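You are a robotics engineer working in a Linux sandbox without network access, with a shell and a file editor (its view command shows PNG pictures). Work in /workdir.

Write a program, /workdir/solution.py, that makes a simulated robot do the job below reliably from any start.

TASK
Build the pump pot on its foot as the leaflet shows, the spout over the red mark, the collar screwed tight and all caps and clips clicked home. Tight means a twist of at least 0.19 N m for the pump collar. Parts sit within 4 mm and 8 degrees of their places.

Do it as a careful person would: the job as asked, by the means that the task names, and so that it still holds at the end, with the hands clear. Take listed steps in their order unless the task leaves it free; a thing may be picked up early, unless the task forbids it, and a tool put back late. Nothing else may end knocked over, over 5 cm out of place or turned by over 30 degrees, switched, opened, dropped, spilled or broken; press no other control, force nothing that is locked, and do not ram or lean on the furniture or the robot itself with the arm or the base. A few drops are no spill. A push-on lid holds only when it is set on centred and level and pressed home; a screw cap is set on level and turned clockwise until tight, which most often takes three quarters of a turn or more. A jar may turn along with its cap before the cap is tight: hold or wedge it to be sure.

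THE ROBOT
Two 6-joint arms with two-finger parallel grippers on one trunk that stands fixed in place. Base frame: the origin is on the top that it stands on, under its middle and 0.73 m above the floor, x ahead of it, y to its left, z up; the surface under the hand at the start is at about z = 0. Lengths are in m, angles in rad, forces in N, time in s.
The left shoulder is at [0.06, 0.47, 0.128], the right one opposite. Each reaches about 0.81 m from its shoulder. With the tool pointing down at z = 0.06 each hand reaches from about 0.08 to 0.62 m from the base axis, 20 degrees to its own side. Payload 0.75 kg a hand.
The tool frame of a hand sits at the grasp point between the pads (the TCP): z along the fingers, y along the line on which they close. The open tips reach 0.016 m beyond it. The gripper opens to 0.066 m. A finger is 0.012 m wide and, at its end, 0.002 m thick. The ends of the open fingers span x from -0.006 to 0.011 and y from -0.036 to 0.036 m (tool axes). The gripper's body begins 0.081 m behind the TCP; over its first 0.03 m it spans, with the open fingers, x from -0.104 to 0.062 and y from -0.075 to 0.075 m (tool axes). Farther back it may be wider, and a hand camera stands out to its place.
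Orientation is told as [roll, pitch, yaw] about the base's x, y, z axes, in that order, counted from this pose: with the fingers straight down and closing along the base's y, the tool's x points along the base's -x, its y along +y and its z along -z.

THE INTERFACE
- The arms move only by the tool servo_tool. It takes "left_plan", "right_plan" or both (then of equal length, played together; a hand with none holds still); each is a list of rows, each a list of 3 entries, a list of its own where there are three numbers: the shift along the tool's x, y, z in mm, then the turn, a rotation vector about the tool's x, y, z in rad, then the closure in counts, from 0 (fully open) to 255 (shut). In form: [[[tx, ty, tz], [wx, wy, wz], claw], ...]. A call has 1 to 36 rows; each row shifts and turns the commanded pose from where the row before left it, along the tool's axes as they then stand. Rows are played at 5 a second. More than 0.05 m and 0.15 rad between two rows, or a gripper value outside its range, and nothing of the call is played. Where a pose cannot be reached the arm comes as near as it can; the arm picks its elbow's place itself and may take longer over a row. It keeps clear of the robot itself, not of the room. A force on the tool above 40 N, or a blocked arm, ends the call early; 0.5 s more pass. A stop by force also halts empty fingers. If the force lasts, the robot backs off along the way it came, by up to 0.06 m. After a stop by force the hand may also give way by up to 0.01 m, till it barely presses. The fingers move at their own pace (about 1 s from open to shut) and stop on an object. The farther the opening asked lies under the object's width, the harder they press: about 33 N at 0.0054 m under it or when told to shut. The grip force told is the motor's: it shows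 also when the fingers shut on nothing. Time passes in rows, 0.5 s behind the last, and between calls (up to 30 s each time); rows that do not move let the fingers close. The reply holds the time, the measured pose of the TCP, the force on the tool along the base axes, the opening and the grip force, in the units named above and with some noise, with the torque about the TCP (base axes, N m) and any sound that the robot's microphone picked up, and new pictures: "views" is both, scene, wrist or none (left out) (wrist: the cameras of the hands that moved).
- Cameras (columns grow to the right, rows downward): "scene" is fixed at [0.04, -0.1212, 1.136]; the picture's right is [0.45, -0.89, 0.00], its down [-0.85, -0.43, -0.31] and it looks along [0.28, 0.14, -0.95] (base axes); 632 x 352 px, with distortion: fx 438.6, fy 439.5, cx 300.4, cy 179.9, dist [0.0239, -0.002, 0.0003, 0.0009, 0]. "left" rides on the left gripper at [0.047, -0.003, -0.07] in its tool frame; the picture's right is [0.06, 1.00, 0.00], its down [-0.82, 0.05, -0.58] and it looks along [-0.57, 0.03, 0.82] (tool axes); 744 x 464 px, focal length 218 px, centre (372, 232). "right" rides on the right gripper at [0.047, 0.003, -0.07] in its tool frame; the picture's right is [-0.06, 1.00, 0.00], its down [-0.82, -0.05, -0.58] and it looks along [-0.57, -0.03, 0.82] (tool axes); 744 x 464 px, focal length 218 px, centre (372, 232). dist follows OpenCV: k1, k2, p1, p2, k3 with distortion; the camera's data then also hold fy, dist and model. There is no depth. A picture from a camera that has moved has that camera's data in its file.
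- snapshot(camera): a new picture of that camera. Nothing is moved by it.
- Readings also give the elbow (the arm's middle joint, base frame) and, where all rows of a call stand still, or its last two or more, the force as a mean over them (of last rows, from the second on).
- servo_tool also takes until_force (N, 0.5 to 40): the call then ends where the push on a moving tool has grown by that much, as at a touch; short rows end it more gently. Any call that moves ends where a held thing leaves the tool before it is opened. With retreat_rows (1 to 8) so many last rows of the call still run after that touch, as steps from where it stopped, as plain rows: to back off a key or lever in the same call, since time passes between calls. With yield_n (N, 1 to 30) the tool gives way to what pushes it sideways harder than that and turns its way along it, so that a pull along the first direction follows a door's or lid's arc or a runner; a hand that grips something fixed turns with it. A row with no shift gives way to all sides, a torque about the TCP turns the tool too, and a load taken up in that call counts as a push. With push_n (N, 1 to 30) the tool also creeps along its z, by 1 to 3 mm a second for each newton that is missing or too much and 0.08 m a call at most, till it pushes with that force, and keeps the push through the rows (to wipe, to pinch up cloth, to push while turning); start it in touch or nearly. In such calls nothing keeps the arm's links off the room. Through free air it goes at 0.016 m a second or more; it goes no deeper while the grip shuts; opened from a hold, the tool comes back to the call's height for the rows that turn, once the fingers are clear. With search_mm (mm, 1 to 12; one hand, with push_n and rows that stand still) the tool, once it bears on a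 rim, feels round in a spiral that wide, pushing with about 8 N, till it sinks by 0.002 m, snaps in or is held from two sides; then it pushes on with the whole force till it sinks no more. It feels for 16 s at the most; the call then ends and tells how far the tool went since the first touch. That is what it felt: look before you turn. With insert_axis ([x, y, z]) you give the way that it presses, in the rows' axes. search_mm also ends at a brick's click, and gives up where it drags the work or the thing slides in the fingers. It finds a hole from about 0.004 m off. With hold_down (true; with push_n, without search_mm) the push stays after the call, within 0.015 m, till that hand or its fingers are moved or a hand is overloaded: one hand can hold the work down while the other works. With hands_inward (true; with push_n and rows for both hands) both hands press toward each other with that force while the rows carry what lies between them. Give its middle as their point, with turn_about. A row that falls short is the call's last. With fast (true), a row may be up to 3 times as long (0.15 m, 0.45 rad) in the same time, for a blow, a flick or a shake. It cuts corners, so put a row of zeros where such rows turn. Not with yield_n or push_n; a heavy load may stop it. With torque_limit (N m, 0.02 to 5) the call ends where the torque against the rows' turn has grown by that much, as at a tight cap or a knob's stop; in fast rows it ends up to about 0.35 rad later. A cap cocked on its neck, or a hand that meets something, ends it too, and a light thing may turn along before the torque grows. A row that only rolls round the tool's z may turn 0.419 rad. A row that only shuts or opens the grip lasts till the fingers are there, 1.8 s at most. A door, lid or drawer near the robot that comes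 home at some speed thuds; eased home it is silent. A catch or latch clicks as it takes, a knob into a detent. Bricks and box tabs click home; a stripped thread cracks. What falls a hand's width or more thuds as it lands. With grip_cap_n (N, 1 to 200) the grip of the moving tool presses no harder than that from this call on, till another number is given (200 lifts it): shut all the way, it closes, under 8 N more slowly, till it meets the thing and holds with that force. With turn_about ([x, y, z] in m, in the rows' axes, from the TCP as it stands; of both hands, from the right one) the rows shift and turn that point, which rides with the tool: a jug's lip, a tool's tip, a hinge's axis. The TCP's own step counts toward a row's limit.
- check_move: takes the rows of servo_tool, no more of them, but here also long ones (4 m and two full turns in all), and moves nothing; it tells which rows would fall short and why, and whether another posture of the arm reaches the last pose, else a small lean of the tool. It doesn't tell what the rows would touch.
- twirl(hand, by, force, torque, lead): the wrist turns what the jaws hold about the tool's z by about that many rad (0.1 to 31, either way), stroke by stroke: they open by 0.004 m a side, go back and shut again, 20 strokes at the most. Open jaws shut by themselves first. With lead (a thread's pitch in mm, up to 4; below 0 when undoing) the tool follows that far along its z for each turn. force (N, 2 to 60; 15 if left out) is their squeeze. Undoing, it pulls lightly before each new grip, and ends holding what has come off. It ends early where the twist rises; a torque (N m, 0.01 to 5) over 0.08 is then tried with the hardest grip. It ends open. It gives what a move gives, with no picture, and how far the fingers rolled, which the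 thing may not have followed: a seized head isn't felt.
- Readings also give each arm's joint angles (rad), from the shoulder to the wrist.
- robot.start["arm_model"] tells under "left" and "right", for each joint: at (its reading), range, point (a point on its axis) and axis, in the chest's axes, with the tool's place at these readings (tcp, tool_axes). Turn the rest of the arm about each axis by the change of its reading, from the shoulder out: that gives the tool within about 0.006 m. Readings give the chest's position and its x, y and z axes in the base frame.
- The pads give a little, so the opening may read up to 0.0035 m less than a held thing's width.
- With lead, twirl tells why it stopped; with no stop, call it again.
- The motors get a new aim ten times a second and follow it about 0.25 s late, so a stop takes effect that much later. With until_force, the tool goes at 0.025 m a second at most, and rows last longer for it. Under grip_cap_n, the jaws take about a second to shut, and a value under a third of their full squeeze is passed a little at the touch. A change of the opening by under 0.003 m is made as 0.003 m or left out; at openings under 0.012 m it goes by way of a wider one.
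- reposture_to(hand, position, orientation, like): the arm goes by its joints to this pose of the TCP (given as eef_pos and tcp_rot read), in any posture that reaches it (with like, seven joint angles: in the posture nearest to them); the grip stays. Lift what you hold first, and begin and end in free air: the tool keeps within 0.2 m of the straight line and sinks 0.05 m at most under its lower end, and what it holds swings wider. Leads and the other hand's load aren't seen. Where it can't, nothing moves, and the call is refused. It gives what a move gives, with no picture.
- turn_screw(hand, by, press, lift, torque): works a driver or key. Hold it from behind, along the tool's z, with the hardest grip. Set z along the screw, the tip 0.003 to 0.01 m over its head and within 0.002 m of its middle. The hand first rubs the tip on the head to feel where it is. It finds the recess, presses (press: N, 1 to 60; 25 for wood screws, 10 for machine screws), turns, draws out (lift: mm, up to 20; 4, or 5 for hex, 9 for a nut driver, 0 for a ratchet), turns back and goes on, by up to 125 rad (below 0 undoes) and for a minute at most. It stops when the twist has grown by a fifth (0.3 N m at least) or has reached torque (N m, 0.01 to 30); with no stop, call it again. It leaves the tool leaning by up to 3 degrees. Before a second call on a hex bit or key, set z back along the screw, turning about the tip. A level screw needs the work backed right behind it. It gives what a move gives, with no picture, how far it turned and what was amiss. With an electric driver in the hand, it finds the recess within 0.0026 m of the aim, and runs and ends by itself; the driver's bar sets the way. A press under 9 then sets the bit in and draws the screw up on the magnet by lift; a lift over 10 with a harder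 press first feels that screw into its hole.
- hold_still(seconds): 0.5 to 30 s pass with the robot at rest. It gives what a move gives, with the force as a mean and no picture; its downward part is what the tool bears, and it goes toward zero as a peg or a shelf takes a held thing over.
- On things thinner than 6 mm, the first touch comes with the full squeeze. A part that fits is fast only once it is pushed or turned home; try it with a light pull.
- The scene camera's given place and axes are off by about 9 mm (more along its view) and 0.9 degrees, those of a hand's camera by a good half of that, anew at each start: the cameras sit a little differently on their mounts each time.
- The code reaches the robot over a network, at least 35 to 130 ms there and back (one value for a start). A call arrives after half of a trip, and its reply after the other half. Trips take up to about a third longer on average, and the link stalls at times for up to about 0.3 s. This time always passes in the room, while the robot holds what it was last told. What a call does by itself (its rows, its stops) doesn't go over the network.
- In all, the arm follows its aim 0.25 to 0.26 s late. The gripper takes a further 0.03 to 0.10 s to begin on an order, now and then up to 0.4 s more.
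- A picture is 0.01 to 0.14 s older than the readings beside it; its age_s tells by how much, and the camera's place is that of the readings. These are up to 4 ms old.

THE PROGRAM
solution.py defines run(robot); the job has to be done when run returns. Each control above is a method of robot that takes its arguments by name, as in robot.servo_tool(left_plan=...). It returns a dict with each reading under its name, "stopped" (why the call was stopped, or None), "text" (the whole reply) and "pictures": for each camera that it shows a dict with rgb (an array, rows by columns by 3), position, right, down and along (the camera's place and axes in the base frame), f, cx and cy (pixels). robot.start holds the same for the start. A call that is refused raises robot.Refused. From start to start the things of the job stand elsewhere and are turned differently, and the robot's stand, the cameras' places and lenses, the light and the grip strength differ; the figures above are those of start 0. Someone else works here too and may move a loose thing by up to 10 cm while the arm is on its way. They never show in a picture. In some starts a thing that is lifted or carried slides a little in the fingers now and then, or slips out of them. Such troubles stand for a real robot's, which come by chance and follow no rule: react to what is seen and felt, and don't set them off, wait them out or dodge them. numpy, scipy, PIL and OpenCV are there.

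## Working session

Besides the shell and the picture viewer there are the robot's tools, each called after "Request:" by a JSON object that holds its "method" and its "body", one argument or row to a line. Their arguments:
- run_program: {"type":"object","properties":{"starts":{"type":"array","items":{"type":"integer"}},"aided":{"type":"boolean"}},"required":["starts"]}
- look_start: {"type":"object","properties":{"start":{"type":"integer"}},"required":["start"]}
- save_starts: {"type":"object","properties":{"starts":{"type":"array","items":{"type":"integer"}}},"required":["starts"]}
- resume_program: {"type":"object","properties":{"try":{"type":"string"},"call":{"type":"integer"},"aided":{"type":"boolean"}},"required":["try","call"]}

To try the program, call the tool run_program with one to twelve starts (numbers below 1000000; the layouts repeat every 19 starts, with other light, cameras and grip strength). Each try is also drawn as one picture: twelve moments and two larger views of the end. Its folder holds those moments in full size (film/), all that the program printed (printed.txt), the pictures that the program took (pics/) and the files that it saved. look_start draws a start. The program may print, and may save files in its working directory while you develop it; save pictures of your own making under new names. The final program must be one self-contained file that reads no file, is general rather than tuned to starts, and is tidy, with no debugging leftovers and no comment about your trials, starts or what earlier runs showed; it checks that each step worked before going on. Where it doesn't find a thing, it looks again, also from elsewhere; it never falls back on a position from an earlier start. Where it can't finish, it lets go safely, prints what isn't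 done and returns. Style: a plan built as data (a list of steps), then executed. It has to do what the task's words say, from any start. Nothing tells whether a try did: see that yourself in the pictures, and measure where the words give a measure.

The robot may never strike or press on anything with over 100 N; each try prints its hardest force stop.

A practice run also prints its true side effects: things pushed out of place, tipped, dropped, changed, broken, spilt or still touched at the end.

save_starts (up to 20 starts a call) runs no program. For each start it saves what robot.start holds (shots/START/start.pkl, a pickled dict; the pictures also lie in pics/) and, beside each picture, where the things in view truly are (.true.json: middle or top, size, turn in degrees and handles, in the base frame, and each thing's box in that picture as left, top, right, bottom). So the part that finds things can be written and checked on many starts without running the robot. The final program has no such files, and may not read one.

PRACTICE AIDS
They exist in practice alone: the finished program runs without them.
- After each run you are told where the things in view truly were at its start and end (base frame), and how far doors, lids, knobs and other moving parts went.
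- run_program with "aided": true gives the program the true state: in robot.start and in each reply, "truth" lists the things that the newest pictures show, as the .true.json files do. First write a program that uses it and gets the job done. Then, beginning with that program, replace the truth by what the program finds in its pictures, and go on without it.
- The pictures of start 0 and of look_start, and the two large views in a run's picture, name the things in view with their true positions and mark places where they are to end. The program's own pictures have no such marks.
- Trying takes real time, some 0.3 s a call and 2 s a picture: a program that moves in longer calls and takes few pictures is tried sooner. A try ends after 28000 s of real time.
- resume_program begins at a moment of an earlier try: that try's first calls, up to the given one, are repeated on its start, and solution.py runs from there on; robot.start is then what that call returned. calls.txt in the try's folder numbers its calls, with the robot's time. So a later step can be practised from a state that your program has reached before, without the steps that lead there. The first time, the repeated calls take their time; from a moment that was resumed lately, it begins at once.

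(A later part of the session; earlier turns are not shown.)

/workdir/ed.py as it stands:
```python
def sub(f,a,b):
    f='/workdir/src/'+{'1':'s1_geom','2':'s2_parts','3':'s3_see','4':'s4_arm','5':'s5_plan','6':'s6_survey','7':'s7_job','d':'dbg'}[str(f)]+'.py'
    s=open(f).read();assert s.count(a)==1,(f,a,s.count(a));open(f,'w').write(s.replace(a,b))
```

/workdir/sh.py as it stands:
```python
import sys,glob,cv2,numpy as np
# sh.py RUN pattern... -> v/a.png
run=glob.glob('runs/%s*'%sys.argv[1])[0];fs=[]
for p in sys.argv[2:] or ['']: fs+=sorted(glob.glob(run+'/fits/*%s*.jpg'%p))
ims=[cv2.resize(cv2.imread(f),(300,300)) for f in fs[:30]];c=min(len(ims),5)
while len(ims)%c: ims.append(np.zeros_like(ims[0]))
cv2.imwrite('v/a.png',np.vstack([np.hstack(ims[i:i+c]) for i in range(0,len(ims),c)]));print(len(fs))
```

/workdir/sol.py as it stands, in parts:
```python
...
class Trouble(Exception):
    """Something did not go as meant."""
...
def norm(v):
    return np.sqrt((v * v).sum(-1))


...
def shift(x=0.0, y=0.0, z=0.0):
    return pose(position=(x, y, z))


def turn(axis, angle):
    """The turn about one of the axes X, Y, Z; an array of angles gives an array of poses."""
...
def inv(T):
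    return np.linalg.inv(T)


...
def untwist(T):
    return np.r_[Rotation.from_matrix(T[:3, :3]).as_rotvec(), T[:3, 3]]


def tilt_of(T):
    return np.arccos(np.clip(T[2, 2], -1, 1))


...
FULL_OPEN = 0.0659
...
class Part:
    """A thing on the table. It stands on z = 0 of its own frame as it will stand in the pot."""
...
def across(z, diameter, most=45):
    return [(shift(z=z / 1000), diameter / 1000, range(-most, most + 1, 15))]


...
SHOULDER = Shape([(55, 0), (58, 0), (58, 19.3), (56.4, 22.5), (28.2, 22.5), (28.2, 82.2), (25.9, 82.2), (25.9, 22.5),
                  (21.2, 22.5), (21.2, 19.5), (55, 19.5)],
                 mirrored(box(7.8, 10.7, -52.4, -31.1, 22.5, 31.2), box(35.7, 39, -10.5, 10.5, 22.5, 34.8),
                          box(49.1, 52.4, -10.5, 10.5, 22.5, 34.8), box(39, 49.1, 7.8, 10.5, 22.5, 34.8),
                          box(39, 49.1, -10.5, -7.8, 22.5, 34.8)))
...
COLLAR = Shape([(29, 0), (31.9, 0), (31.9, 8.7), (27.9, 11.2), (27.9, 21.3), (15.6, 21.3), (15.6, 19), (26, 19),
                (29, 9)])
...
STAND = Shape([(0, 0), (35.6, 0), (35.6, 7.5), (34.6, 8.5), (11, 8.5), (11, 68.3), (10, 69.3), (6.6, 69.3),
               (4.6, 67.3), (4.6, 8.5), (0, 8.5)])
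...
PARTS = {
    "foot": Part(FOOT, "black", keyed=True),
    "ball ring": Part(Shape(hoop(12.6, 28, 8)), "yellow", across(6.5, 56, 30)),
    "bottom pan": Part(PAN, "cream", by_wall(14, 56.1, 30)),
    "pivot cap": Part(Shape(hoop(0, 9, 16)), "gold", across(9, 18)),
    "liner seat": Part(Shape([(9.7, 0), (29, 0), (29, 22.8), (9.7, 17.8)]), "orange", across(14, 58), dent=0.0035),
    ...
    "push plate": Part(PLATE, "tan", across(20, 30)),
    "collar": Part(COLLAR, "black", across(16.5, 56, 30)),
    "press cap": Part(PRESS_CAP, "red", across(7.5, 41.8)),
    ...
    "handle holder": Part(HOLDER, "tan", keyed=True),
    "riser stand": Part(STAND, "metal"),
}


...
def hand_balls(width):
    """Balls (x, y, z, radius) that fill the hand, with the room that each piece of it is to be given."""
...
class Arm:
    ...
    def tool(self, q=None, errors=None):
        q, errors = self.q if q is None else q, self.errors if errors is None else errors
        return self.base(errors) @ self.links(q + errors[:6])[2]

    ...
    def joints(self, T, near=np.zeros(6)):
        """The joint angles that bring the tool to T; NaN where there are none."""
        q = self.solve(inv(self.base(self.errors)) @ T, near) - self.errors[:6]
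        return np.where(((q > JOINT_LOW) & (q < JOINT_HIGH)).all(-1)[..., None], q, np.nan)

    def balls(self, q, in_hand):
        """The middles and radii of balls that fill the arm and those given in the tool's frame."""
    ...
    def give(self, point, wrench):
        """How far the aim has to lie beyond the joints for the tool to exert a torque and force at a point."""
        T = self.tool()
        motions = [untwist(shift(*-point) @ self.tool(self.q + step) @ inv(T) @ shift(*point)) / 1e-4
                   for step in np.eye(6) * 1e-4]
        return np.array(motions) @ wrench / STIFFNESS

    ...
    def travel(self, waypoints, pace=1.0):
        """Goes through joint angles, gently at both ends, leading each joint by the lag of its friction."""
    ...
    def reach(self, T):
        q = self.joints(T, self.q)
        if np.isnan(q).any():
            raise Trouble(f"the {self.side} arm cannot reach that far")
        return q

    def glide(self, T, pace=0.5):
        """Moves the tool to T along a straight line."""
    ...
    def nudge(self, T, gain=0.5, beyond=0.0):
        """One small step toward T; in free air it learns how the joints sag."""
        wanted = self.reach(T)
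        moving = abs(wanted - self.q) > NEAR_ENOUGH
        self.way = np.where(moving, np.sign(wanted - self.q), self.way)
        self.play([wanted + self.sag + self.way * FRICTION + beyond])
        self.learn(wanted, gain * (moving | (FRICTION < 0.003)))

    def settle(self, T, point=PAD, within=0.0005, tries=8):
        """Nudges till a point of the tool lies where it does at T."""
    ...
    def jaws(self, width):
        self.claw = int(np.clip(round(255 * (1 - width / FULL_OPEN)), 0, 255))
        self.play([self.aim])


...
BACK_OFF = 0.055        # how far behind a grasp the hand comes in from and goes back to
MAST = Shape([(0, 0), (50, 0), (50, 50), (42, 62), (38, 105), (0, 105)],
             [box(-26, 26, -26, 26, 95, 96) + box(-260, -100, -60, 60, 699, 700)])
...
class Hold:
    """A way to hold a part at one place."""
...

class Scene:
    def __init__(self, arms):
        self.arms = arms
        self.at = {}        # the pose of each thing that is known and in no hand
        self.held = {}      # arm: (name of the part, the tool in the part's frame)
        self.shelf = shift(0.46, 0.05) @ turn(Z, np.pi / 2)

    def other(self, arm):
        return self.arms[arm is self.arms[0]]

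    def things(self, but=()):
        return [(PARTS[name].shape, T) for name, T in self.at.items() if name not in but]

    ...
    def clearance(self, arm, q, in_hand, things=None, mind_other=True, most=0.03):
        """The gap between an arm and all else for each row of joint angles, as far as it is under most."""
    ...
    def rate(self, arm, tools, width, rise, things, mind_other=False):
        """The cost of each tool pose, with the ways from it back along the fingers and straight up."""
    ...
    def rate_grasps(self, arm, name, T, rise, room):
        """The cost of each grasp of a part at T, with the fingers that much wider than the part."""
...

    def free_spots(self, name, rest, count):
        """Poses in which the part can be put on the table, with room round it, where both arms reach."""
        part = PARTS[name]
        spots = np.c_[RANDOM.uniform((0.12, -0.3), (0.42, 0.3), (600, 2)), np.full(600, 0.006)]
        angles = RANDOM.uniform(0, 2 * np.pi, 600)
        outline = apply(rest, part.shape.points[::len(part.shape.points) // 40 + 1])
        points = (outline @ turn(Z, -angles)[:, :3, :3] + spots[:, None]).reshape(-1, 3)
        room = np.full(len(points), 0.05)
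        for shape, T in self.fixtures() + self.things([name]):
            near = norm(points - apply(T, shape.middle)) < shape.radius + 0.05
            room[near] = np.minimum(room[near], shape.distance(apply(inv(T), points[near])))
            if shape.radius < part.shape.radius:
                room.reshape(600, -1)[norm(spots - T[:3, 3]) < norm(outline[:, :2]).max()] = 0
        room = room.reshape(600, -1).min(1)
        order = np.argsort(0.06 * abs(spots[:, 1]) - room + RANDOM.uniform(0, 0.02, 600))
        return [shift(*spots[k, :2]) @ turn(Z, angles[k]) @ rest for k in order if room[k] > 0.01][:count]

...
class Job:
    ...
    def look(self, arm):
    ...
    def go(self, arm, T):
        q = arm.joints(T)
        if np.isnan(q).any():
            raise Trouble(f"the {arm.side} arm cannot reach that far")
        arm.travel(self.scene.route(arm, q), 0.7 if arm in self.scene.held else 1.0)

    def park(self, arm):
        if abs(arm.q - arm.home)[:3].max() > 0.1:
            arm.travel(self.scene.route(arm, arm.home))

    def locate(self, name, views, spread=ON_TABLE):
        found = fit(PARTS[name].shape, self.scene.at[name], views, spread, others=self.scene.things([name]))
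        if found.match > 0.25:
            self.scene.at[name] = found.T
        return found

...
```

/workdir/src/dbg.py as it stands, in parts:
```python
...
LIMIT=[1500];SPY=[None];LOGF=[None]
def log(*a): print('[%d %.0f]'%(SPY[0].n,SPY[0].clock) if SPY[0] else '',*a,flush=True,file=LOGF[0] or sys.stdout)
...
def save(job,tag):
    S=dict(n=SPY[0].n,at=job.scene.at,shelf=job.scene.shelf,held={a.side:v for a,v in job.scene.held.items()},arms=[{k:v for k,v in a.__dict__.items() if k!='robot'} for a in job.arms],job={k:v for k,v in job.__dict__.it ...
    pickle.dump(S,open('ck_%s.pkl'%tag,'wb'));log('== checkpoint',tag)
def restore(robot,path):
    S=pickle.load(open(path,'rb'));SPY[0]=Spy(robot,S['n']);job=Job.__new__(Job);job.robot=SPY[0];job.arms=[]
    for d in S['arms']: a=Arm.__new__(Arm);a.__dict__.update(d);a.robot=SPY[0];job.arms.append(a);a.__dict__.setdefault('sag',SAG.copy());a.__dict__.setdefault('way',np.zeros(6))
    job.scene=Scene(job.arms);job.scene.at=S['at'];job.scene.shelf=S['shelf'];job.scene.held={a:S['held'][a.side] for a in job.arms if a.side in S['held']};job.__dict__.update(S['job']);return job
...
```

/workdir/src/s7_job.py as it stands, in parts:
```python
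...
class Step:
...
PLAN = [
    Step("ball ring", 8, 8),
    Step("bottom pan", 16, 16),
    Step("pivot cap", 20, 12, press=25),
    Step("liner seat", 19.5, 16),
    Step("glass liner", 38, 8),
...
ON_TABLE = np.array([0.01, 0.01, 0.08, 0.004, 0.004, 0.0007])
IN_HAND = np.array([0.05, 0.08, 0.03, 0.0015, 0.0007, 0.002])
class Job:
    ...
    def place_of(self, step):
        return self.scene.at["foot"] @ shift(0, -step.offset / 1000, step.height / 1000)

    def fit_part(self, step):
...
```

```bash
cd /workdir; cat > lg <<'E'
#!/bin/bash
# ./lg RUN [from-pattern] : short log
f=$(ls -d runs/$1*|head -1)/log.txt
grep -v "   at \|] settle\|] jaws" $f | cut -c1-175 | sed -n "/${2:-.}/,\$p"
E
chmod +x lg; ./lg 020
```

```text
[308 426] next_move riser tube right w47 cost 3.0 pitch 60 stop None
[312 438] fit riser tube m0.80 n212 moved [-0.1  0.1 -0.1]° [ 0.1 -0.5  0.1]mm mid [479.9 -89.1  16. ] tilt 82.9 true [480. -88.  17.] 83 -19.0
[320 448] fit riser tube m0.80 n221 moved [ 0.  -0.1 -0.1]° [-0.3 -0.7  0.1]mm mid [478.1 -89.8  49.7] tilt 82.3 true [478. -89.  50.] 83 -19.0
[323 464] fit riser tube m0.89 n220 moved [-0.1 -0.2 -0.1]° [-0.  -0.  -0.1]mm mid [317.8  66.3 306.1] tilt 0.8 true [317.  67. 306.] 1 170.0
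[362 497] lower [ 1.2 -0.8 -0.2] F [ 0.6 -0.6  1.6]
[366 502] fit riser tube m0.93 n44 moved [0.  0.1 0. ]° [-0.4 -1.9  0.8]mm mid [317.5  66.  120.3] tilt 0.1 true [318.  68. 119.] 0 167.0
[366 502] == checkpoint 10
[366 502] next_move spout right w53 cost 3.3 pitch 38 stop [139.4  40.7]
[371 523] fit spout m0.87 n109 moved [-0.  -0.4  0.4]° [-0.1  0.1  0.1]mm mid [ 70.3 -72.2   6.8] tilt 89.6 true [ 70. -72.   7.] 90 136.0
[381 535] fit spout m0.87 n170 moved [ 0.3 -0.9  0.2]° [ 0.1  0.1 -0.2]mm mid [ 71.4 -72.7  45.4] tilt 90.6 true [ 71. -73.  46.] 90 86.0
```

```bash
cd /workdir && python - <<'E'
from ed import sub
sub(5,"def rate(self, arm, tools, width, rise, things, mind_other=False):","def rate(self, arm, tools, width, rise, things, slack=0.0):")
sub(5,'''                gap[live] = np.minimum(gap[live], self.clearance(arm, station[live], hand_balls(width), things,
                                                                 mind_other, 0.012))''','''                gap[live] = np.minimum(gap[live], slack + self.clearance(arm, station[live], hand_balls(width),
                                                                         things, False, 0.012))''')
sub(7,"rise, self.scene.things())\n        if not np.isfinite(costs.min()):","rise, self.scene.things(), 0.003)\n        if not np.isfinite(costs.min()):")
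E
cat > m1.py <<'E'
def run(robot):
    job=restore(robot,'/workdir/runs/020_start1/ck_10.pkl');LIMIT[0]=SPY[0].clock+420
    job.scene.at['riser tube']=job.place_of(PLAN[9])
    for k,step in list(enumerate(PLAN))[10:14]:
        job.fit_part(step);save(job,k+1)
E
./mk m1.py
```

```text
(no output)
```

Request:
{"method": "resume_program", "body": {
  "try": "020_start1",
  "call": 366,
  "aided": true
}}

```text
start 1: the program crashed; ended at 694 s after 120 calls; force stops 0; side effects: pp spring is still touched; picture: runs/021_start1/film.png
truly, at the start (base frame, m): turntable foot middle [0.312, 0.067, 0.016], turned -81.0 degrees; ball ring middle [0.159, 0.042, 0.004], turned 76.0 degrees; bottom pan middle [0.146, 0.313, 0.014], turned 157.0 degrees; liner seat middle [0.18, 0.169, 0.012], turned -67.0 degrees; wide glass liner middle [0.363, 0.23, 0.067], turned 179.0 degrees; trim band middle [0.22, 0.516, 0.008], turned 157.0 degrees; neck seal middle [0.166, -0.097, 0.004], turned -69.0 degrees; riser tube middle [0.48, -0.088, 0.017], turned -19.0 degrees; pump bellows middle [0.413, -0.241, 0.014], turned 139.0 degrees; pump spring middle [0.368, -0.056, 0.014], turned 47.0 degrees; push plate middle [0.32, -0.232, 0.014], turned -126.0 degrees; pivot cap middle [0.287, 0.368, 0.008], turned -79.0 degrees; steel jacket middle [0.409, 0.377, 0.054], turned 125.0 degrees; pot shoulder middle [0.229, -0.375, 0.041], turned 137.0 degrees; pouring spout middle [0.07, -0.072, 0.007], turned 136.0 degrees; pump collar middle [0.253, -0.111, 0.011], turned -91.0 degrees
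truly, at the end (base frame, m): turntable foot middle [0.312, 0.067, 0.016], turned -81.0 degrees; bottom pan middle [0.319, 0.068, 0.03], turned 157.0 degrees; trim band middle [0.319, 0.067, 0.052], turned 134.0 degrees; riser tube middle [0.318, 0.068, 0.119], turned 168.0 degrees; pump bellows middle [0.318, 0.068, 0.2], turned -144.0 degrees; pump spring middle [0.369, -0.057, 0.05], turned 47.0 degrees; push plate middle [0.32, -0.232, 0.014], turned -126.0 degrees; steel jacket middle [0.319, 0.068, 0.085], turned 136.0 degrees; pot shoulder middle [0.319, 0.068, 0.181], turned -80.0 degrees; pouring spout middle [0.263, 0.058, 0.173], turned -81.0 degrees; pump collar middle [0.253, -0.111, 0.011], turned -91.0 degrees; press cap middle [0.513, -0.413, 0.007], turned -100.0 degrees; carrying handle middle [0.472, 0.099, 0.072], turned -76.0 degrees; tube stand middle [0.514, -0.088, 0.035], turned 67.0 degrees; handle rest middle [0.472, 0.099, 0.018], turned -76.0 degrees; leaflet middle [0.631, 0.064, 0.263], turned -90.0 degrees
Traceback (most recent call last):
  File "solution.py", line 1106, in run
    job.fit_part(step);save(job,k+1)
    ~~~~~~~~~~~~^^^^^^
  File "solution.py", line 1012, in fit_part
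    return self.set_down(hold.arm, goal, entry, lift, let_go, step.press)
           ~~~~~~~~~~~~~^^^^^^^^^^^^^^^^^^^^^^^^^^^^^^^^^^^^^^^^^^^^^^^^^
  File "solution.py", line 981, in set_down
    goal = self.aim_at(arm, shift(z=let_go) @ goal, lift - let_go + 0.015)
  File "solution.py", line 960, in aim_at
    raise Trouble(f"the hand has no room to set the {name} down")
<run_path>.Trouble: the hand has no room to set the spring down
```

```bash
cd /workdir; ./lg 021; python sh.py 021
```

```text
[366 502] next_move spout right w53 cost 2.8 pitch 38 stop [123. -81.]
[371 522] fit spout m0.87 n109 moved [ 0.  -0.4 -0. ]° [-0.4  0.2  0.1]mm mid [ 69.9 -72.1   6.8] tilt 89.7 true [ 70. -72.   7.] 90 136.0
[384 537] fit spout m0.86 n167 moved [-0.4 -0.7 -0.1]° [ 0.4 -0.6 -0.9]mm mid [ 70.4 -74.8  46.5] tilt 90.7 true [ 70. -75.  47.] 90 78.0
[386 544] fit spout m0.84 n166 moved [-1.1  0.5 -0.7]° [ 0.4 -0.1 -0.6]mm mid [124.  -82.4  46.8] tilt 1.9 true [124. -82.  47.] 1 -146.0
[395 553] lower [1.7 0.1 1.4] F [ 0.6 -9.9 13.3]
[399 559] fit spout m0.90 n116 moved [-0.1  0.8  0.7]° [ 2.4  1.1 -0.8]mm mid [125.4 -79.9   8.5] tilt 0.8 true [125. -80.  10.] 0 -146.0
[399 559] next_move spout left w13 cost 1.4 pitch 15 stop None
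[405 588] fit spout m0.83 n92 moved [ 0.6  0.  -0.3]° [0.1 0.2 0.7]mm mid [125.5 -79.7   9.2] tilt 1.0 true [125. -80.  10.] 0 -146.0
[418 602] fit spout m0.85 n136 moved [-0.4  1.2  0.1]° [-0.4  0.3 -1.3]mm mid [125.2 -75.9  45.6] tilt 3.0 true [125. -76.  45.] 1 -146.0
[420 609] fit spout m0.87 n136 moved [-0.  -1.3 -0.1]° [0.2 0.  0.6]mm mid [258.4  56.9 200.7] tilt 1.3 true [258.  57. 201.] 2 -81.0
[431 618] lower [-0.1 -1.5  0.8] F [-2.2 -1.1 12.8]
[436 622]   >> heard: snap
[436 622] lower [-2.2 -1.2 -0.8] F [-2.1 -2.  17.4]
[440 627] fit spout m0.88 n92 moved [ 0.9 -0.3  0.6]° [ 1.4 -0.7  0.6]mm mid [263.1  58.4 173.4] tilt 1.0 true [263.  58. 173.] 0 -81.0
[440 627] == checkpoint 11
[440 627] next_move bellows right w49 cost 2.4 pitch 30 stop None
[444 638] fit bellows m0.87 n218 moved [-0.1  0.2 -0. ]° [ 0.4 -0.4  0.1]mm mid [ 413.4 -241.4   14. ] tilt 0.2 true [ 413. -241.   14.] 0 139.0
[453 650] fit bellows m0.77 n307 moved [ 0. -0.  0.]° [ 0.2 -0.2  0. ]mm mid [ 411.4 -241.3   51.3] tilt 0.8 true [ 411. -241.   52.] 1 139.0
[456 659] fit bellows m0.80 n307 moved [-0.1 -0.   0. ]° [0.1 0.  0. ]mm mid [318.8  69.9 243.6] tilt 0.8 true [318.  70. 244.] 1 -141.0
[466 668] lower [ 0.4 -1.1 -1. ] F [ 6.4 11.1  4.1]
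[470 673] fit bellows m0.85 n129 moved [-0.3  0.2 -0. ]° [ 0.7  0.3 -1.5]mm mid [318.6  68.2 198.8] tilt 0.4 true [318.  68. 200.] 0 -144.0
[470 673] == checkpoint 12
[470 673] next_move spring right w22 cost 2.5 pitch 30 stop None
[473 680] fit spring m0.59 n143 moved [-0.4 -0.5 -0. ]° [ 0.7 -1.8 -0.8]mm mid [368.7 -57.8  12.7] tilt 0.6 true [368. -56.  14.] 0 47.0
[486 694] fit spring m0.73 n172 moved [ 0.4 -8.1 -0.1]° [-2.2  1.2  2.8]mm mid [369.  -54.5  46.8] tilt 7.6 true [369. -57.  50.] 1 47.0
14
```

View /workdir/v/a.png

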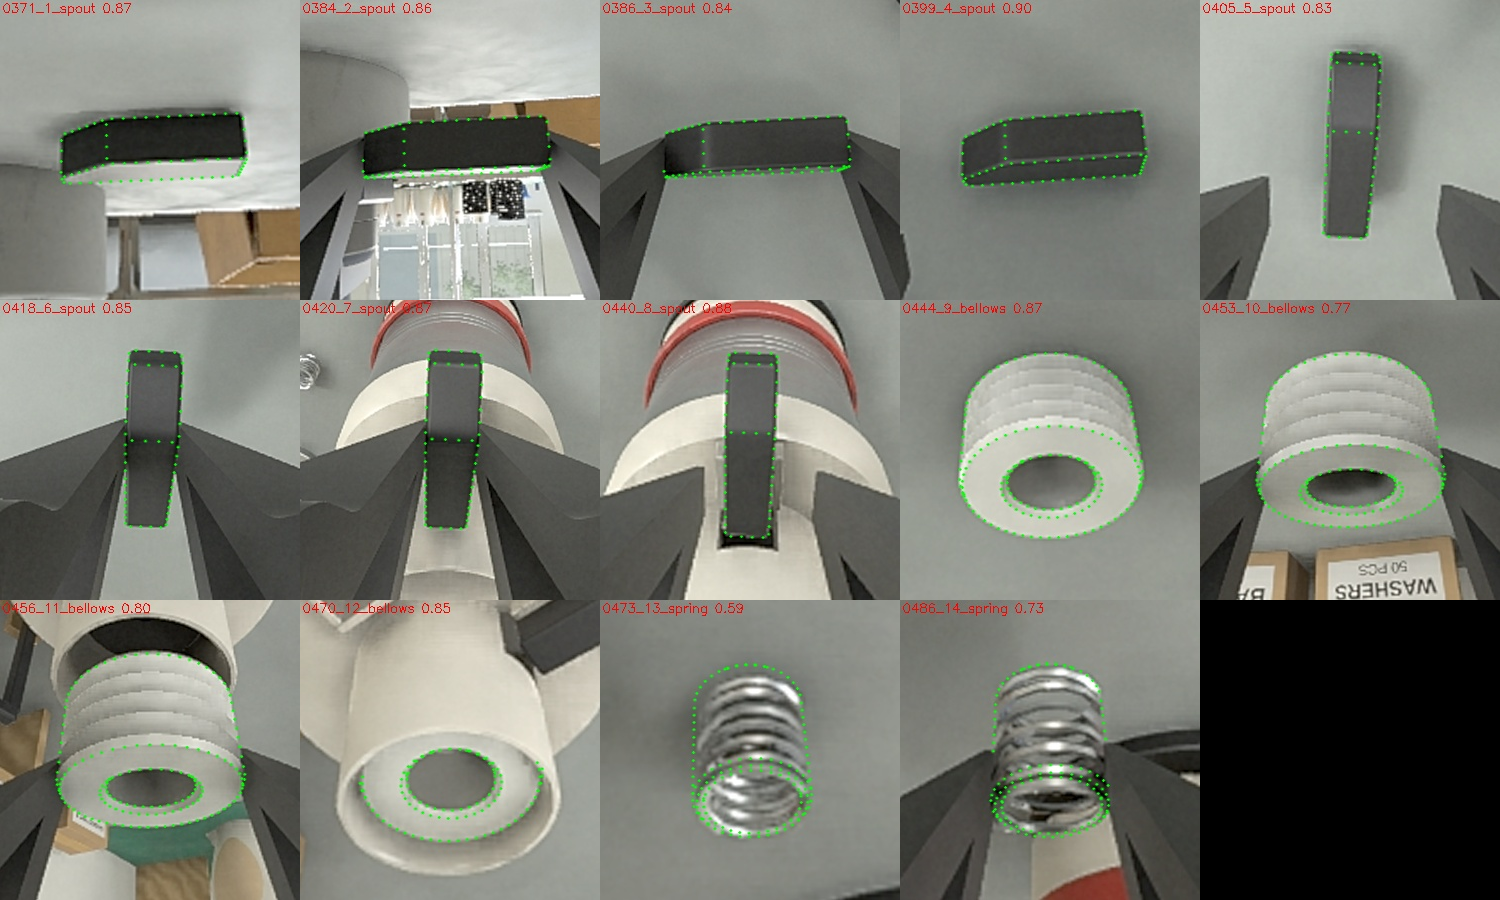

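```bash
cd /workdir
cat > m1.py <<'E'
def run(robot):
    job=restore(robot,'/workdir/runs/021_start1/ck_12.pkl');LIMIT[0]=SPY[0].clock+420
    sc=job.scene
    for k in (9,11): sc.at[PLAN[k].part]=job.place_of(PLAN[k])
    loc,mh=job.locate,job.measure_hold
    job.locate=lambda n,v,s=ON_TABLE:loc(n,v,np.array(s)*1e-3)
    job.measure_hold=lambda a,v,s=IN_HAND:mh(a,v,s*1e-3)
    job.fit_part(PLAN[12]);save(job,13);del job.locate,job.measure_hold
    job.fit_part(PLAN[13]);save(job,14)
    job.fit_part(Step("collar", 204, 19, lift=38));save(job,15)
E
./mk m1.py
```

```text
(no output)
```

Request:
{"method": "resume_program", "body": {
  "try": "021_start1",
  "call": 470,
  "aided": true
}}

```text
start 1: the program crashed; ended at 715 s after 32 calls; force stops 0; side effects: none; picture: runs/022_start1/film.png
truly, at the start (base frame, m): turntable foot middle [0.312, 0.067, 0.016], turned -81.0 degrees; ball ring middle [0.159, 0.042, 0.004], turned 76.0 degrees; bottom pan middle [0.146, 0.313, 0.014], turned 157.0 degrees; liner seat middle [0.18, 0.169, 0.012], turned -67.0 degrees; wide glass liner middle [0.363, 0.23, 0.067], turned 179.0 degrees; trim band middle [0.22, 0.516, 0.008], turned 157.0 degrees; neck seal middle [0.166, -0.097, 0.004], turned -69.0 degrees; riser tube middle [0.48, -0.088, 0.017], turned -19.0 degrees; pump bellows middle [0.413, -0.241, 0.014], turned 139.0 degrees; pump spring middle [0.368, -0.056, 0.014], turned 47.0 degrees; push plate middle [0.32, -0.232, 0.014], turned -126.0 degrees; pivot cap middle [0.287, 0.368, 0.008], turned -79.0 degrees; steel jacket middle [0.409, 0.377, 0.054], turned 125.0 degrees; pot shoulder middle [0.229, -0.375, 0.041], turned 137.0 degrees; pouring spout middle [0.07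, -0.072, 0.007], turned 136.0 degrees; pump collar middle [0.253, -0.111, 0.011], turned -91.0 degrees
truly, at the end (base frame, m): turntable foot middle [0.312, 0.067, 0.016], turned -81.0 degrees; bottom pan middle [0.319, 0.068, 0.03], turned 157.0 degrees; trim band middle [0.318, 0.067, 0.052], turned 133.0 degrees; pump bellows middle [0.318, 0.067, 0.2], turned -140.0 degrees; pump spring middle [0.318, 0.067, 0.203], turned 23.0 degrees; push plate middle [0.32, -0.232, 0.014], turned -126.0 degrees; steel jacket middle [0.319, 0.068, 0.085], turned 136.0 degrees; pot shoulder middle [0.318, 0.067, 0.181], turned -80.0 degrees; pouring spout middle [0.262, 0.058, 0.173], turned -81.0 degrees; pump collar middle [0.253, -0.111, 0.011], turned -91.0 degrees; press cap middle [0.513, -0.413, 0.007], turned -100.0 degrees; carrying handle middle [0.472, 0.099, 0.072], turned -76.0 degrees; handle rest middle [0.472, 0.099, 0.018], turned -76.0 degrees; leaflet middle [0.631, 0.064, 0.263], turned -90.0 degrees; lidless vacuum jug middle [0.398, 0.767, 0.121], turned -172.0 degrees; tube stand middle [0.514, -0.088, 0.035], turned 67.0 degrees
Traceback (most recent call last):
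  File "solution.py", line 1109, in run
    job.fit_part(PLAN[12]);save(job,13);del job.locate,job.measure_hold
                           ~~~~^^^^^^^^
  File "solution.py", line 1082, in save
    pickle.dump(S,open('ck_%s.pkl'%tag,'wb'));log('== checkpoint',tag)
    ~~~~~~~~~~~^^^^^^^^^^^^^^^^^^^^^^^^^^^^^^
AttributeError: Can't get local object 'run.<locals>.<lambda>'
```

```bash
cd /workdir; cat runs/022*/log.txt | cut -c1-170; python sh.py 022
```

```text
[470 673] next_move spring right w22 cost 3.2 pitch 30 stop None
[471 674] jaws right 39.9
[473 679] fit spring m0.59 n140 moved [ 0. -0. -0.]° [0. 0. 0.]mm mid [368.  -56.   13.5] tilt 0.0 true [368. -56.  14.] 0 47.0
[476 682] settle [1.1 0.8 2.8] 0.4°
[481 687] settle [ 0.3 -0.5 -1.3] 0.4°
[482 688] jaws right 20.4
[484 692] fit spring m0.52 n185 moved [ 0. -0. -0.]° [ 0. -0.  0.]mm mid [367.8 -55.5  51. ] tilt 0.6 true [367. -56.  51.] 1 47.0
[486 700] fit spring m0.48 n185 moved [ 0. -0. -0.]° [-0.  0.  0.]mm mid [315.3  68.6 250.9] tilt 0.4 true [315.  68. 251.] 0 24.0
[491 705] settle [ 0.7  1.7 -1.1] 0.4°
[492 706]    at [-0.2  0.7 16. ] 0.1° F [ 4.8 10.4  3.6] w20.4
[493 706]    at [ 0.4  0.3 11.9] 0.1° F [ 5.7 11.3  3.5] w20.4
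[494 707]    at [0.6 0.4 7.7] 0.1° F [ 4.8 10.7  3.3] w20.4
[495 708]    at [ 1.2 -0.1  4.1] 0.2° F [5.7 9.9 2.7] w20.4
[496 709]    at [ 1.2 -0.2  3. ] 0.5° F [ 6.4 10.6  4. ] w20.4
[497 710]    at [ 1.3 -0.   3. ] 0.6° F [4.8 8.5 4.1] w20.4
[498 710]    at [ 0.4 -2.2  2.7] 0.3° F [-2.6 -5.8  1.5] w20.4
[498 710] lower [ 0.4 -2.2  2.7] F [-2.6 -5.8  1.5]
[500 712] jaws right 28.6
[502 715] fit spring m0.68 n94 moved [-0. -0. -0.]° [-0.  0.  0.]mm mid [317.9  67.9 200. ] tilt 0.0 true [318.  67. 203.] 0 23.0
4
```

View /workdir/v/a.png

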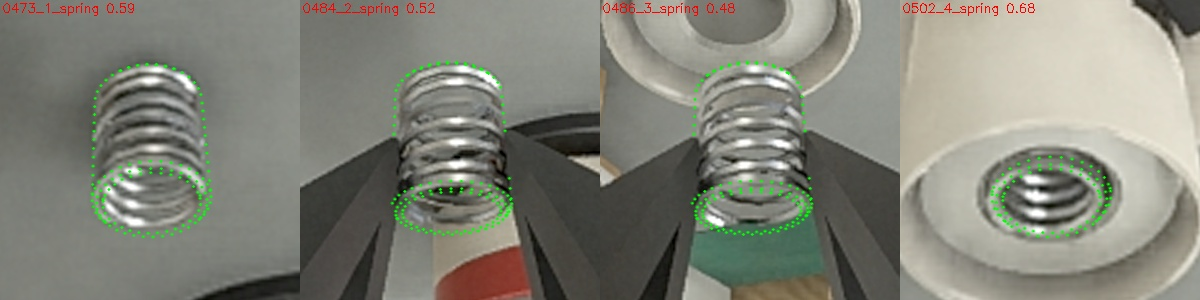

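```bash
cd /workdir && sed -i 's/job.fit_part(PLAN\[12\]);save(job,13);del job.locate,job.measure_hold/job.fit_part(PLAN[12]);del job.locate,job.measure_hold;save(job,13)/' m1.py && python - <<'E'
from ed import sub
sub(7,'Step("spring", 186.5, 28, lift=37, let_go=12)','Step("spring", 189.5, 25, lift=34, let_go=12)')
sub(7,'Step("push plate", 214, 9)','Step("push plate", 216.5, 7)')
sub(7,'"riser tube", 53,','"riser tube", 52,')
sub(7,'"spout", 163.5, 10, press=25, offset=57','"spout", 163.5, 10, press=25, offset=56.3')
E
sed -i 's/19, lift=38/19, lift=41/' m1.py; ./mk m1.py
```

```text
(no output)
```

Request:
{"method": "resume_program", "body": {
  "try": "021_start1",
  "call": 470,
  "aided": true
}}

```text
start 1: the program ran to its end; ended at 821 s after 92 calls; force stops 0; side effects: none; picture: runs/023_start1/film.png
truly, at the start (base frame, m): turntable foot middle [0.312, 0.067, 0.016], turned -81.0 degrees; ball ring middle [0.159, 0.042, 0.004], turned 76.0 degrees; bottom pan middle [0.146, 0.313, 0.014], turned 157.0 degrees; liner seat middle [0.18, 0.169, 0.012], turned -67.0 degrees; wide glass liner middle [0.363, 0.23, 0.067], turned 179.0 degrees; trim band middle [0.22, 0.516, 0.008], turned 157.0 degrees; neck seal middle [0.166, -0.097, 0.004], turned -69.0 degrees; riser tube middle [0.48, -0.088, 0.017], turned -19.0 degrees; pump bellows middle [0.413, -0.241, 0.014], turned 139.0 degrees; pump spring middle [0.368, -0.056, 0.014], turned 47.0 degrees; push plate middle [0.32, -0.232, 0.014], turned -126.0 degrees; pivot cap middle [0.287, 0.368, 0.008], turned -79.0 degrees; steel jacket middle [0.409, 0.377, 0.054], turned 125.0 degrees; pot shoulder middle [0.229, -0.375, 0.041], turned 137.0 degrees; pouring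 spout middle [0.07, -0.072, 0.007], turned 136.0 degrees; pump collar middle [0.253, -0.111, 0.011], turned -91.0 degrees
truly, at the end (base frame, m): turntable foot middle [0.312, 0.067, 0.016], turned -81.0 degrees; bottom pan middle [0.319, 0.068, 0.03], turned 157.0 degrees; trim band middle [0.318, 0.067, 0.052], turned 134.0 degrees; push plate middle [0.318, 0.068, 0.23], turned -5.0 degrees; steel jacket middle [0.319, 0.068, 0.085], turned 136.0 degrees; pot shoulder middle [0.318, 0.068, 0.181], turned -80.0 degrees; pouring spout middle [0.262, 0.058, 0.173], turned -81.0 degrees; pump collar middle [0.318, 0.068, 0.229], turned -81.0 degrees; press cap middle [0.513, -0.413, 0.007], turned -100.0 degrees; carrying handle middle [0.472, 0.099, 0.072], turned -76.0 degrees; cracked liner middle [0.368, -0.63, 0.069], turned -90.0 degrees; bottom cup middle [0.308, -0.77, 0.155], turned -90.0 degrees; leaflet middle [0.631, 0.064, 0.263], turned -90.0 degrees; handle rest middle [0.472, 0.099, 0.018], turned -76.0 degrees; one-cup jug middle [0.308, -0.791, 0.072], turned -90.0 degrees; tube stand middle [0.514, -0.088, 0.035], turned 67.0 degrees
```

```bash
cd /workdir; cat runs/023*/log.txt | cut -c1-170 | tail -n +12; python sh.py 023
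```

```text
[492 706]    at [-0.1 -0.1  6.7] 0.3° F [ 5.5 10.3  3.2] w20.2
[493 707]    at [0.6 0.3 3.5] 0.2° F [ 6.4 10.2  3.6] w20.2
[494 707]    at [ 0.5  0.3 -0.1] 0.2° F [ 6.1 11.   3.9] w20.2
[494 707] lower [ 0.5  0.3 -0.1] F [ 6.1 11.   3.9]
[496 709] jaws right 28.1
[498 712] fit spring m0.71 n99 moved [ 0. -0. -0.]° [-0. -0. -0.]mm mid [317.9  67.9 203. ] tilt 0.0 true [319.  70. 202.] 0 12.0
[498 712] == checkpoint 13
[498 712] next_move push plate right w30 cost 2.2 pitch 45 stop None
[499 713] jaws right 48.2
[502 725] fit push plate m0.77 n219 moved [-0.2 -0.  -0. ]° [ 0.3 -0.9 -0. ]mm mid [ 320.3 -232.9   13.8] tilt 0.2 true [ 320. -232.   14.] 0 -126.0
[504 728] settle [ 0.3 -0.5  3.2] 0.7°
[507 731] settle [0.4 0.4 1.5] 0.4°
[508 732] jaws right 28.4
[510 736] fit push plate m0.78 n297 moved [0.  0.1 0. ]° [0.3 0.3 0.1]mm mid [ 318.8 -234.    50.6] tilt 0.8 true [ 318. -234.   51.] 1 -125.0
[513 747] fit push plate m0.76 n298 moved [-0.2  0.1  0.1]° [ 0.1  0.  -0. ]mm mid [316.5  69.2 244.1] tilt 1.0 true [316.  69. 245.] 1 -5.0
[518 751] settle [-0.7 -1.  -2.3] 0.2°
[519 752]    at [-0.1 -0.6  7.7] 0.2° F [4.2 7.5 1.5] w28.4
[520 753]    at [-0.8 -0.1  6.5] 0.4° F [4.8 6.8 1.2] w28.4
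[521 754]    at [-1.1 -0.3  5.1] 0.4° F [3.7 4.9 1. ] w28.4
[522 754]    at [-0.3 -0.6  0.3] 0.4° F [2.3 2.7 1.2] w28.4
[523 755]    at [ 0.3  0.5 -0.8] 0.5° F [ 0.1 -0.7  3.3] w28.4
[524 756]    at [-0.  -0.  -1.1] 0.4° F [0.  0.  5.6] w28.4
[525 757]    at [-0.3 -0.2 -1.4] 0.3° F [ 3.8  3.6 10.1] w28.4
[525 757] lower [-0.3 -0.2 -1.4] F [ 3.8  3.6 10.1]
[527 759] jaws right 36.4
[529 762] fit push plate m0.74 n153 moved [0.1 0.1 0. ]° [-0.3 -0.9 -0.5]mm mid [317.6  67.1 229.8] tilt 0.1 true [318.  68. 230.] 0 -6.0
[529 762] == checkpoint 14
[529 762] next_move collar left w56 cost 2.0 pitch 15 stop None
[532 773] jaws left 65.9
[535 788] fit collar m0.78 n305 moved [-0.2  0.  -0. ]° [ 0.4 -0.1 -0.4]mm mid [ 253.4 -111.1   10.2] tilt 0.2 true [ 253. -111.   11.] 0 -91.0
[536 790] settle [ 0.8  0.8 -1.7] 0.7°
[544 797] settle [ 0.7 -0.6 -1.3] 0.2°
[545 798] jaws left 58.8
[547 801] fit collar m0.74 n470 moved [ 0.3  0.1 -0. ]° [-0.5  0.3 -0.1]mm mid [ 252.4 -109.8   43.8] tilt 1.1 true [ 252. -110.   44.] 1 -91.0
[549 807] fit collar m0.72 n470 moved [ 0.1 -0.1 -0. ]° [ 0.  0. -0.]mm mid [314.   65.5 273.5] tilt 0.7 true [314.  65. 274.] 1 -82.0
[553 812] settle [-0.   0.6  0.6] 0.1°
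[554 813]    at [ 0.6 -0.6 21.4] 0.2° F [0.6 0.3 0.7] w58.8
[555 813]    at [ 0.2  0.2 15.9] 0.4° F [ 0.7 -1.8  1.8] w58.8
[556 814]    at [-0.   0.1 13.7] 0.3° F [ 4.4 -5.7  3.7] w58.8
[557 815]    at [-0.4  0.3 13.6] 0.5° F [ 4.2 -5.3  4.3] w58.8
[558 816]    at [-0.2 -0.5 13.5] 0.7° F [ 2.2 -2.6 14.2] w58.8
[558 816] lower [-0.2 -0.5 13.5] F [ 2.2 -2.6 14.2]
[560 817] jaws left 65.9
[562 820] fit collar m0.83 n246 moved [-0.2 -0.2  0. ]° [ 0.9  0.1 13.5]mm mid [318.8  68.1 228.2] tilt 0.3 true [318.  68. 229.] 0 -81.0
[562 820] == checkpoint 15
12
```

View /workdir/v/a.png

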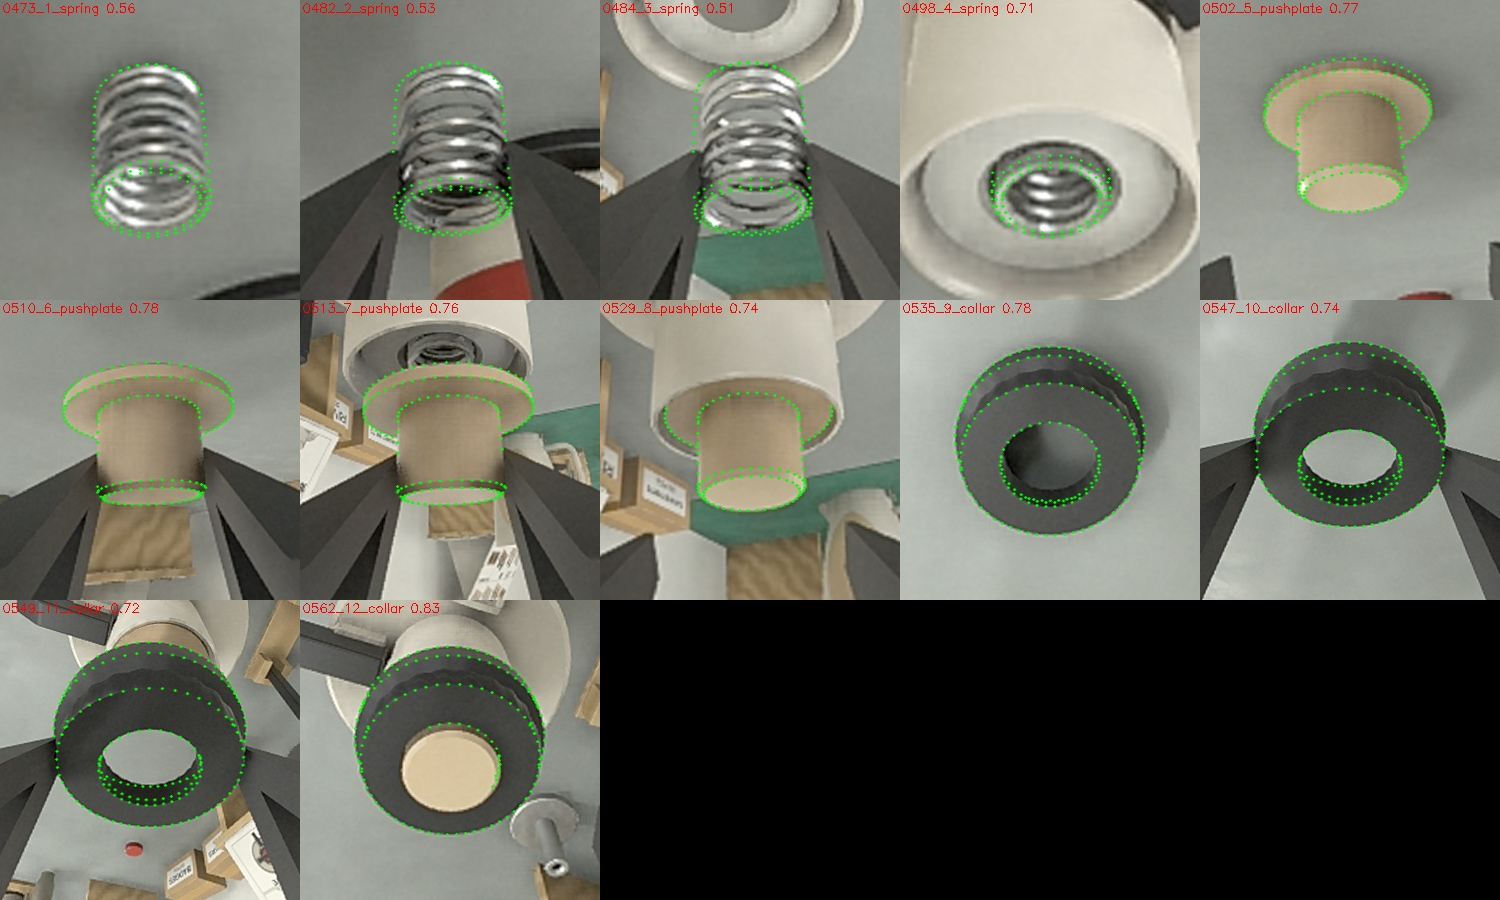

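```bash
cd /workdir && python - <<'E'
from ed import sub
sub(2,'"collar": Part(COLLAR, "black", across(16.5, 56, 30)),','"collar": Part(COLLAR, "black", across(16.5, 60, 30)),')
sub(2,'''    "riser stand": Part(STAND, "metal"),
''','''    "riser stand": Part(STAND, "metal"),
    "tower": Part(SHOULDER, "cream", [(shift(z=0.055), 0.0564, (-90, -80, -70, 70, 80, 90))]),
''')
sub(5,'''    def free_spots(self''','''    def screwing_holds(self):
        """A grasp on the tower, and one on the collar for the other hand from which it is free to make a stroke."""
        shoulder, collar = self.at["shoulder"], self.at["collar"]
        tower, part, pairs = PARTS["tower"], PARTS["collar"], []
        for arm in self.arms:
            helper = self.other(arm)
            holding = self.rate(helper, shoulder @ tower.grasps, FULL_OPEN, 0.0, self.things())
            turning = self.rate_grasps(arm, "collar", collar, 0.04, 0.006)
            turning = np.max([np.roll(turning, k, 1) for k in range(STROKE + 1)], 0)
            for kind, spin in best_of(turning, 12):
                grasps = part.grasps[kind, np.arange(spin, spin - STROKE - 1, -1)]
                qs = arm.joints(collar @ grasps, np.nan_to_num(arm.joints(collar @ grasps[0])))
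                if not abs(np.diff(qs, axis=0)).max() < 0.8:
                    continue
                middles, radii = arm.balls(qs, hand_balls(FULL_OPEN))
                for index in best_of(holding, 30):
                    centres, sizes = helper.balls(helper.joints(shoulder @ tower.grasps[index]), hand_balls(FULL_OPEN))
                    gap = (norm(middles[:, :, None] - centres) - radii[:, None] - sizes).min()
                    if gap > 0.004:
                        pairs.append((turning[kind, spin] + holding[index] + 0.02 / gap,
                                      Hold(helper, shoulder, tower.grasps[index], tower.widths[0], holding[index]),
                                      Hold(arm, collar, grasps[0], part.widths[0], turning[kind, spin])))
        if not pairs:
            raise Trouble("the hands have no room to screw the collar on")
        return min(pairs, key=lambda pair: pair[0])[1:]

    def free_spots(self''')
sub(5,'''class Scene:''','''def best_of(costs, count):
    """The indices of the lowest finite costs."""
    return [np.unravel_index(k, costs.shape) for k in costs.argsort(None)[:count] if np.isfinite(costs.flat[k])]


class Scene:''')
sub(5,'MAST = Shape','STROKE = 5              # the length of a stroke round the collar, in 24ths of a turn\nMAST = Shape')
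E
cat > m1.py <<'E'
def run(robot):
    job=restore(robot,'/workdir/runs/023_start1/ck_15.pkl');LIMIT[0]=SPY[0].clock+330
    sc=job.scene;sc.at['collar']=sc.at['foot']@shift(z=.218)
    H,G=sc.screwing_holds();b,a=H.arm,G.arm
    log('hold',b.side,H.cost,np.degrees(np.pi-tilt_of(H.grasp)),'turn',a.side,G.cost,np.degrees(np.pi-tilt_of(G.grasp)))
    job.park(a);b.jaws(FULL_OPEN);T=H.start@H.grasp
    job.go(b,T@shift(z=-BACK_OFF));job.locate('shoulder',[job.look(b)],[.02,.02,.04,.002,.002,.002]);T=sc.at['shoulder']@H.grasp
    b.glide(T@shift(z=-.03));b.settle(T@shift(z=-.03),within=.0015);b.glide(T,.25);b.settle(T,within=.0008);b.jaws(0)
    a.jaws(FULL_OPEN);T=G.start@G.grasp
    job.go(a,T@shift(z=-BACK_OFF));job.locate('collar',[job.look(a)],[.02,.02,.001,.002,.002,.002])
    C=sc.at['collar'];T=C@G.grasp
    a.glide(T@shift(z=-.02));a.settle(T@shift(z=-.02),within=.0015);a.glide(T,.25);a.settle(T,within=.0008)
    job.robot.snapshot(camera='scene');save(job,'S')
    def tr(n): t=SPY[0].truth.get(n);return '%s %s %s %s'%(n,np.array(t['centre'])*1e3,t['yaw'],t['tilt']) if t else ''
    stop=False
    for stroke in range(6):
        a.jaws(0);log('gripped',a.torque*100,a.force)
        for th in np.arange(1,14)*.1:
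            T=C@turn(Z,-th)@G.grasp
            a.nudge(T,0,a.give(C[:3,3],[0,0,0,0,0,-4]))
            e=untwist(inv(C)@a.tool()@inv(T)@C)
            log('th %.1f lag %.1f'%(th,e[2]*1e3),e[3:]*1e3,'tz %.2f'%(a.torque@a.tool()[:3,2]),a.torque*100,a.force,tr('collar'),tr('shoulder'))
            if abs(a.torque@a.tool()[:3,2])>.33: stop=True;break
        if stop: break
        a.nudge(a.tool(),0);a.jaws(FULL_OPEN);a.travel([a.reach(C@turn(Z,-t)@G.grasp) for t in np.linspace(th,0,7)[1:]],.6)
        a.settle(C@G.grasp,within=.0008)
    save(job,'T')
E
./mk m1.py; cat src/s[0-9]*.py src/dbg.py > sol.py; cat > t3.py <<'E'
from sol import *
class R: start={'clock':0};Refused=KeyError
job=restore(R,'/workdir/runs/023_start1/ck_15.pkl');LOGF[0]=None
sc=job.scene;sc.at['collar']=sc.at['foot']@shift(z=.218);t=time.time()
H,G=sc.screwing_holds();b,a=H.arm,G.arm
log(time.time()-t,'hold',b.side,H.cost,np.degrees(np.pi-tilt_of(H.grasp)),b.joints(H.start@H.grasp),'turn',a.side,G.cost,np.degrees(np.pi-tilt_of(G.grasp)),a.joints(G.start@G.grasp))
E
python t3.py
```

```text
[562 0] 0.7790646553039551 hold right 0.9639166368536825 90.0 [ 0.8  0.6  1.4 -1.4 -1.2  1.1] turn left 0.9605679090968916 15.000000000000009 [ 1.1  0.3  1.1 -0.2  1.5  0.7]
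```

Request:
{"method": "resume_program", "body": {
  "try": "023_start1",
  "call": 562,
  "aided": true
}}

```text
start 1: the program ran to its end; ended at 1001 s after 134 calls; force stops 0; side effects: pp shoulder is still touched; picture: runs/024_start1/film.png
truly, at the start (base frame, m): turntable foot middle [0.312, 0.067, 0.016], turned -81.0 degrees; ball ring middle [0.159, 0.042, 0.004], turned 76.0 degrees; bottom pan middle [0.146, 0.313, 0.014], turned 157.0 degrees; liner seat middle [0.18, 0.169, 0.012], turned -67.0 degrees; wide glass liner middle [0.363, 0.23, 0.067], turned 179.0 degrees; trim band middle [0.22, 0.516, 0.008], turned 157.0 degrees; neck seal middle [0.166, -0.097, 0.004], turned -69.0 degrees; riser tube middle [0.48, -0.088, 0.017], turned -19.0 degrees; pump bellows middle [0.413, -0.241, 0.014], turned 139.0 degrees; pump spring middle [0.368, -0.056, 0.014], turned 47.0 degrees; push plate middle [0.32, -0.232, 0.014], turned -126.0 degrees; pivot cap middle [0.287, 0.368, 0.008], turned -79.0 degrees; steel jacket middle [0.409, 0.377, 0.054], turned 125.0 degrees; pot shoulder middle [0.229, -0.375, 0.041], turned 137.0 degrees; pouring spout middle [0.07, -0.072, 0.007], turned 136.0 degrees; pump collar middle [0.253, -0.111, 0.011], turned -91.0 degrees
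truly, at the end (base frame, m): turntable foot middle [0.313, 0.067, 0.016], turned -81.0 degrees; bottom pan middle [0.32, 0.068, 0.03], turned 157.0 degrees; trim band middle [0.319, 0.068, 0.052], turned 134.0 degrees; push plate middle [0.32, 0.069, 0.23], turned -8.0 degrees; steel jacket middle [0.32, 0.068, 0.085], turned 136.0 degrees; pot shoulder middle [0.32, 0.069, 0.181], turned -80.0 degrees; pouring spout middle [0.264, 0.059, 0.173], turned -81.0 degrees; pump collar middle [0.32, 0.069, 0.225], turned -168.0 degrees; press cap middle [0.513, -0.413, 0.007], turned -100.0 degrees; carrying handle middle [0.472, 0.099, 0.072], turned -76.0 degrees; handle rest middle [0.472, 0.099, 0.018], turned -76.0 degrees; leaflet middle [0.631, 0.064, 0.263], turned -90.0 degrees; tube stand middle [0.514, -0.088, 0.035], turned 67.0 degrees
```

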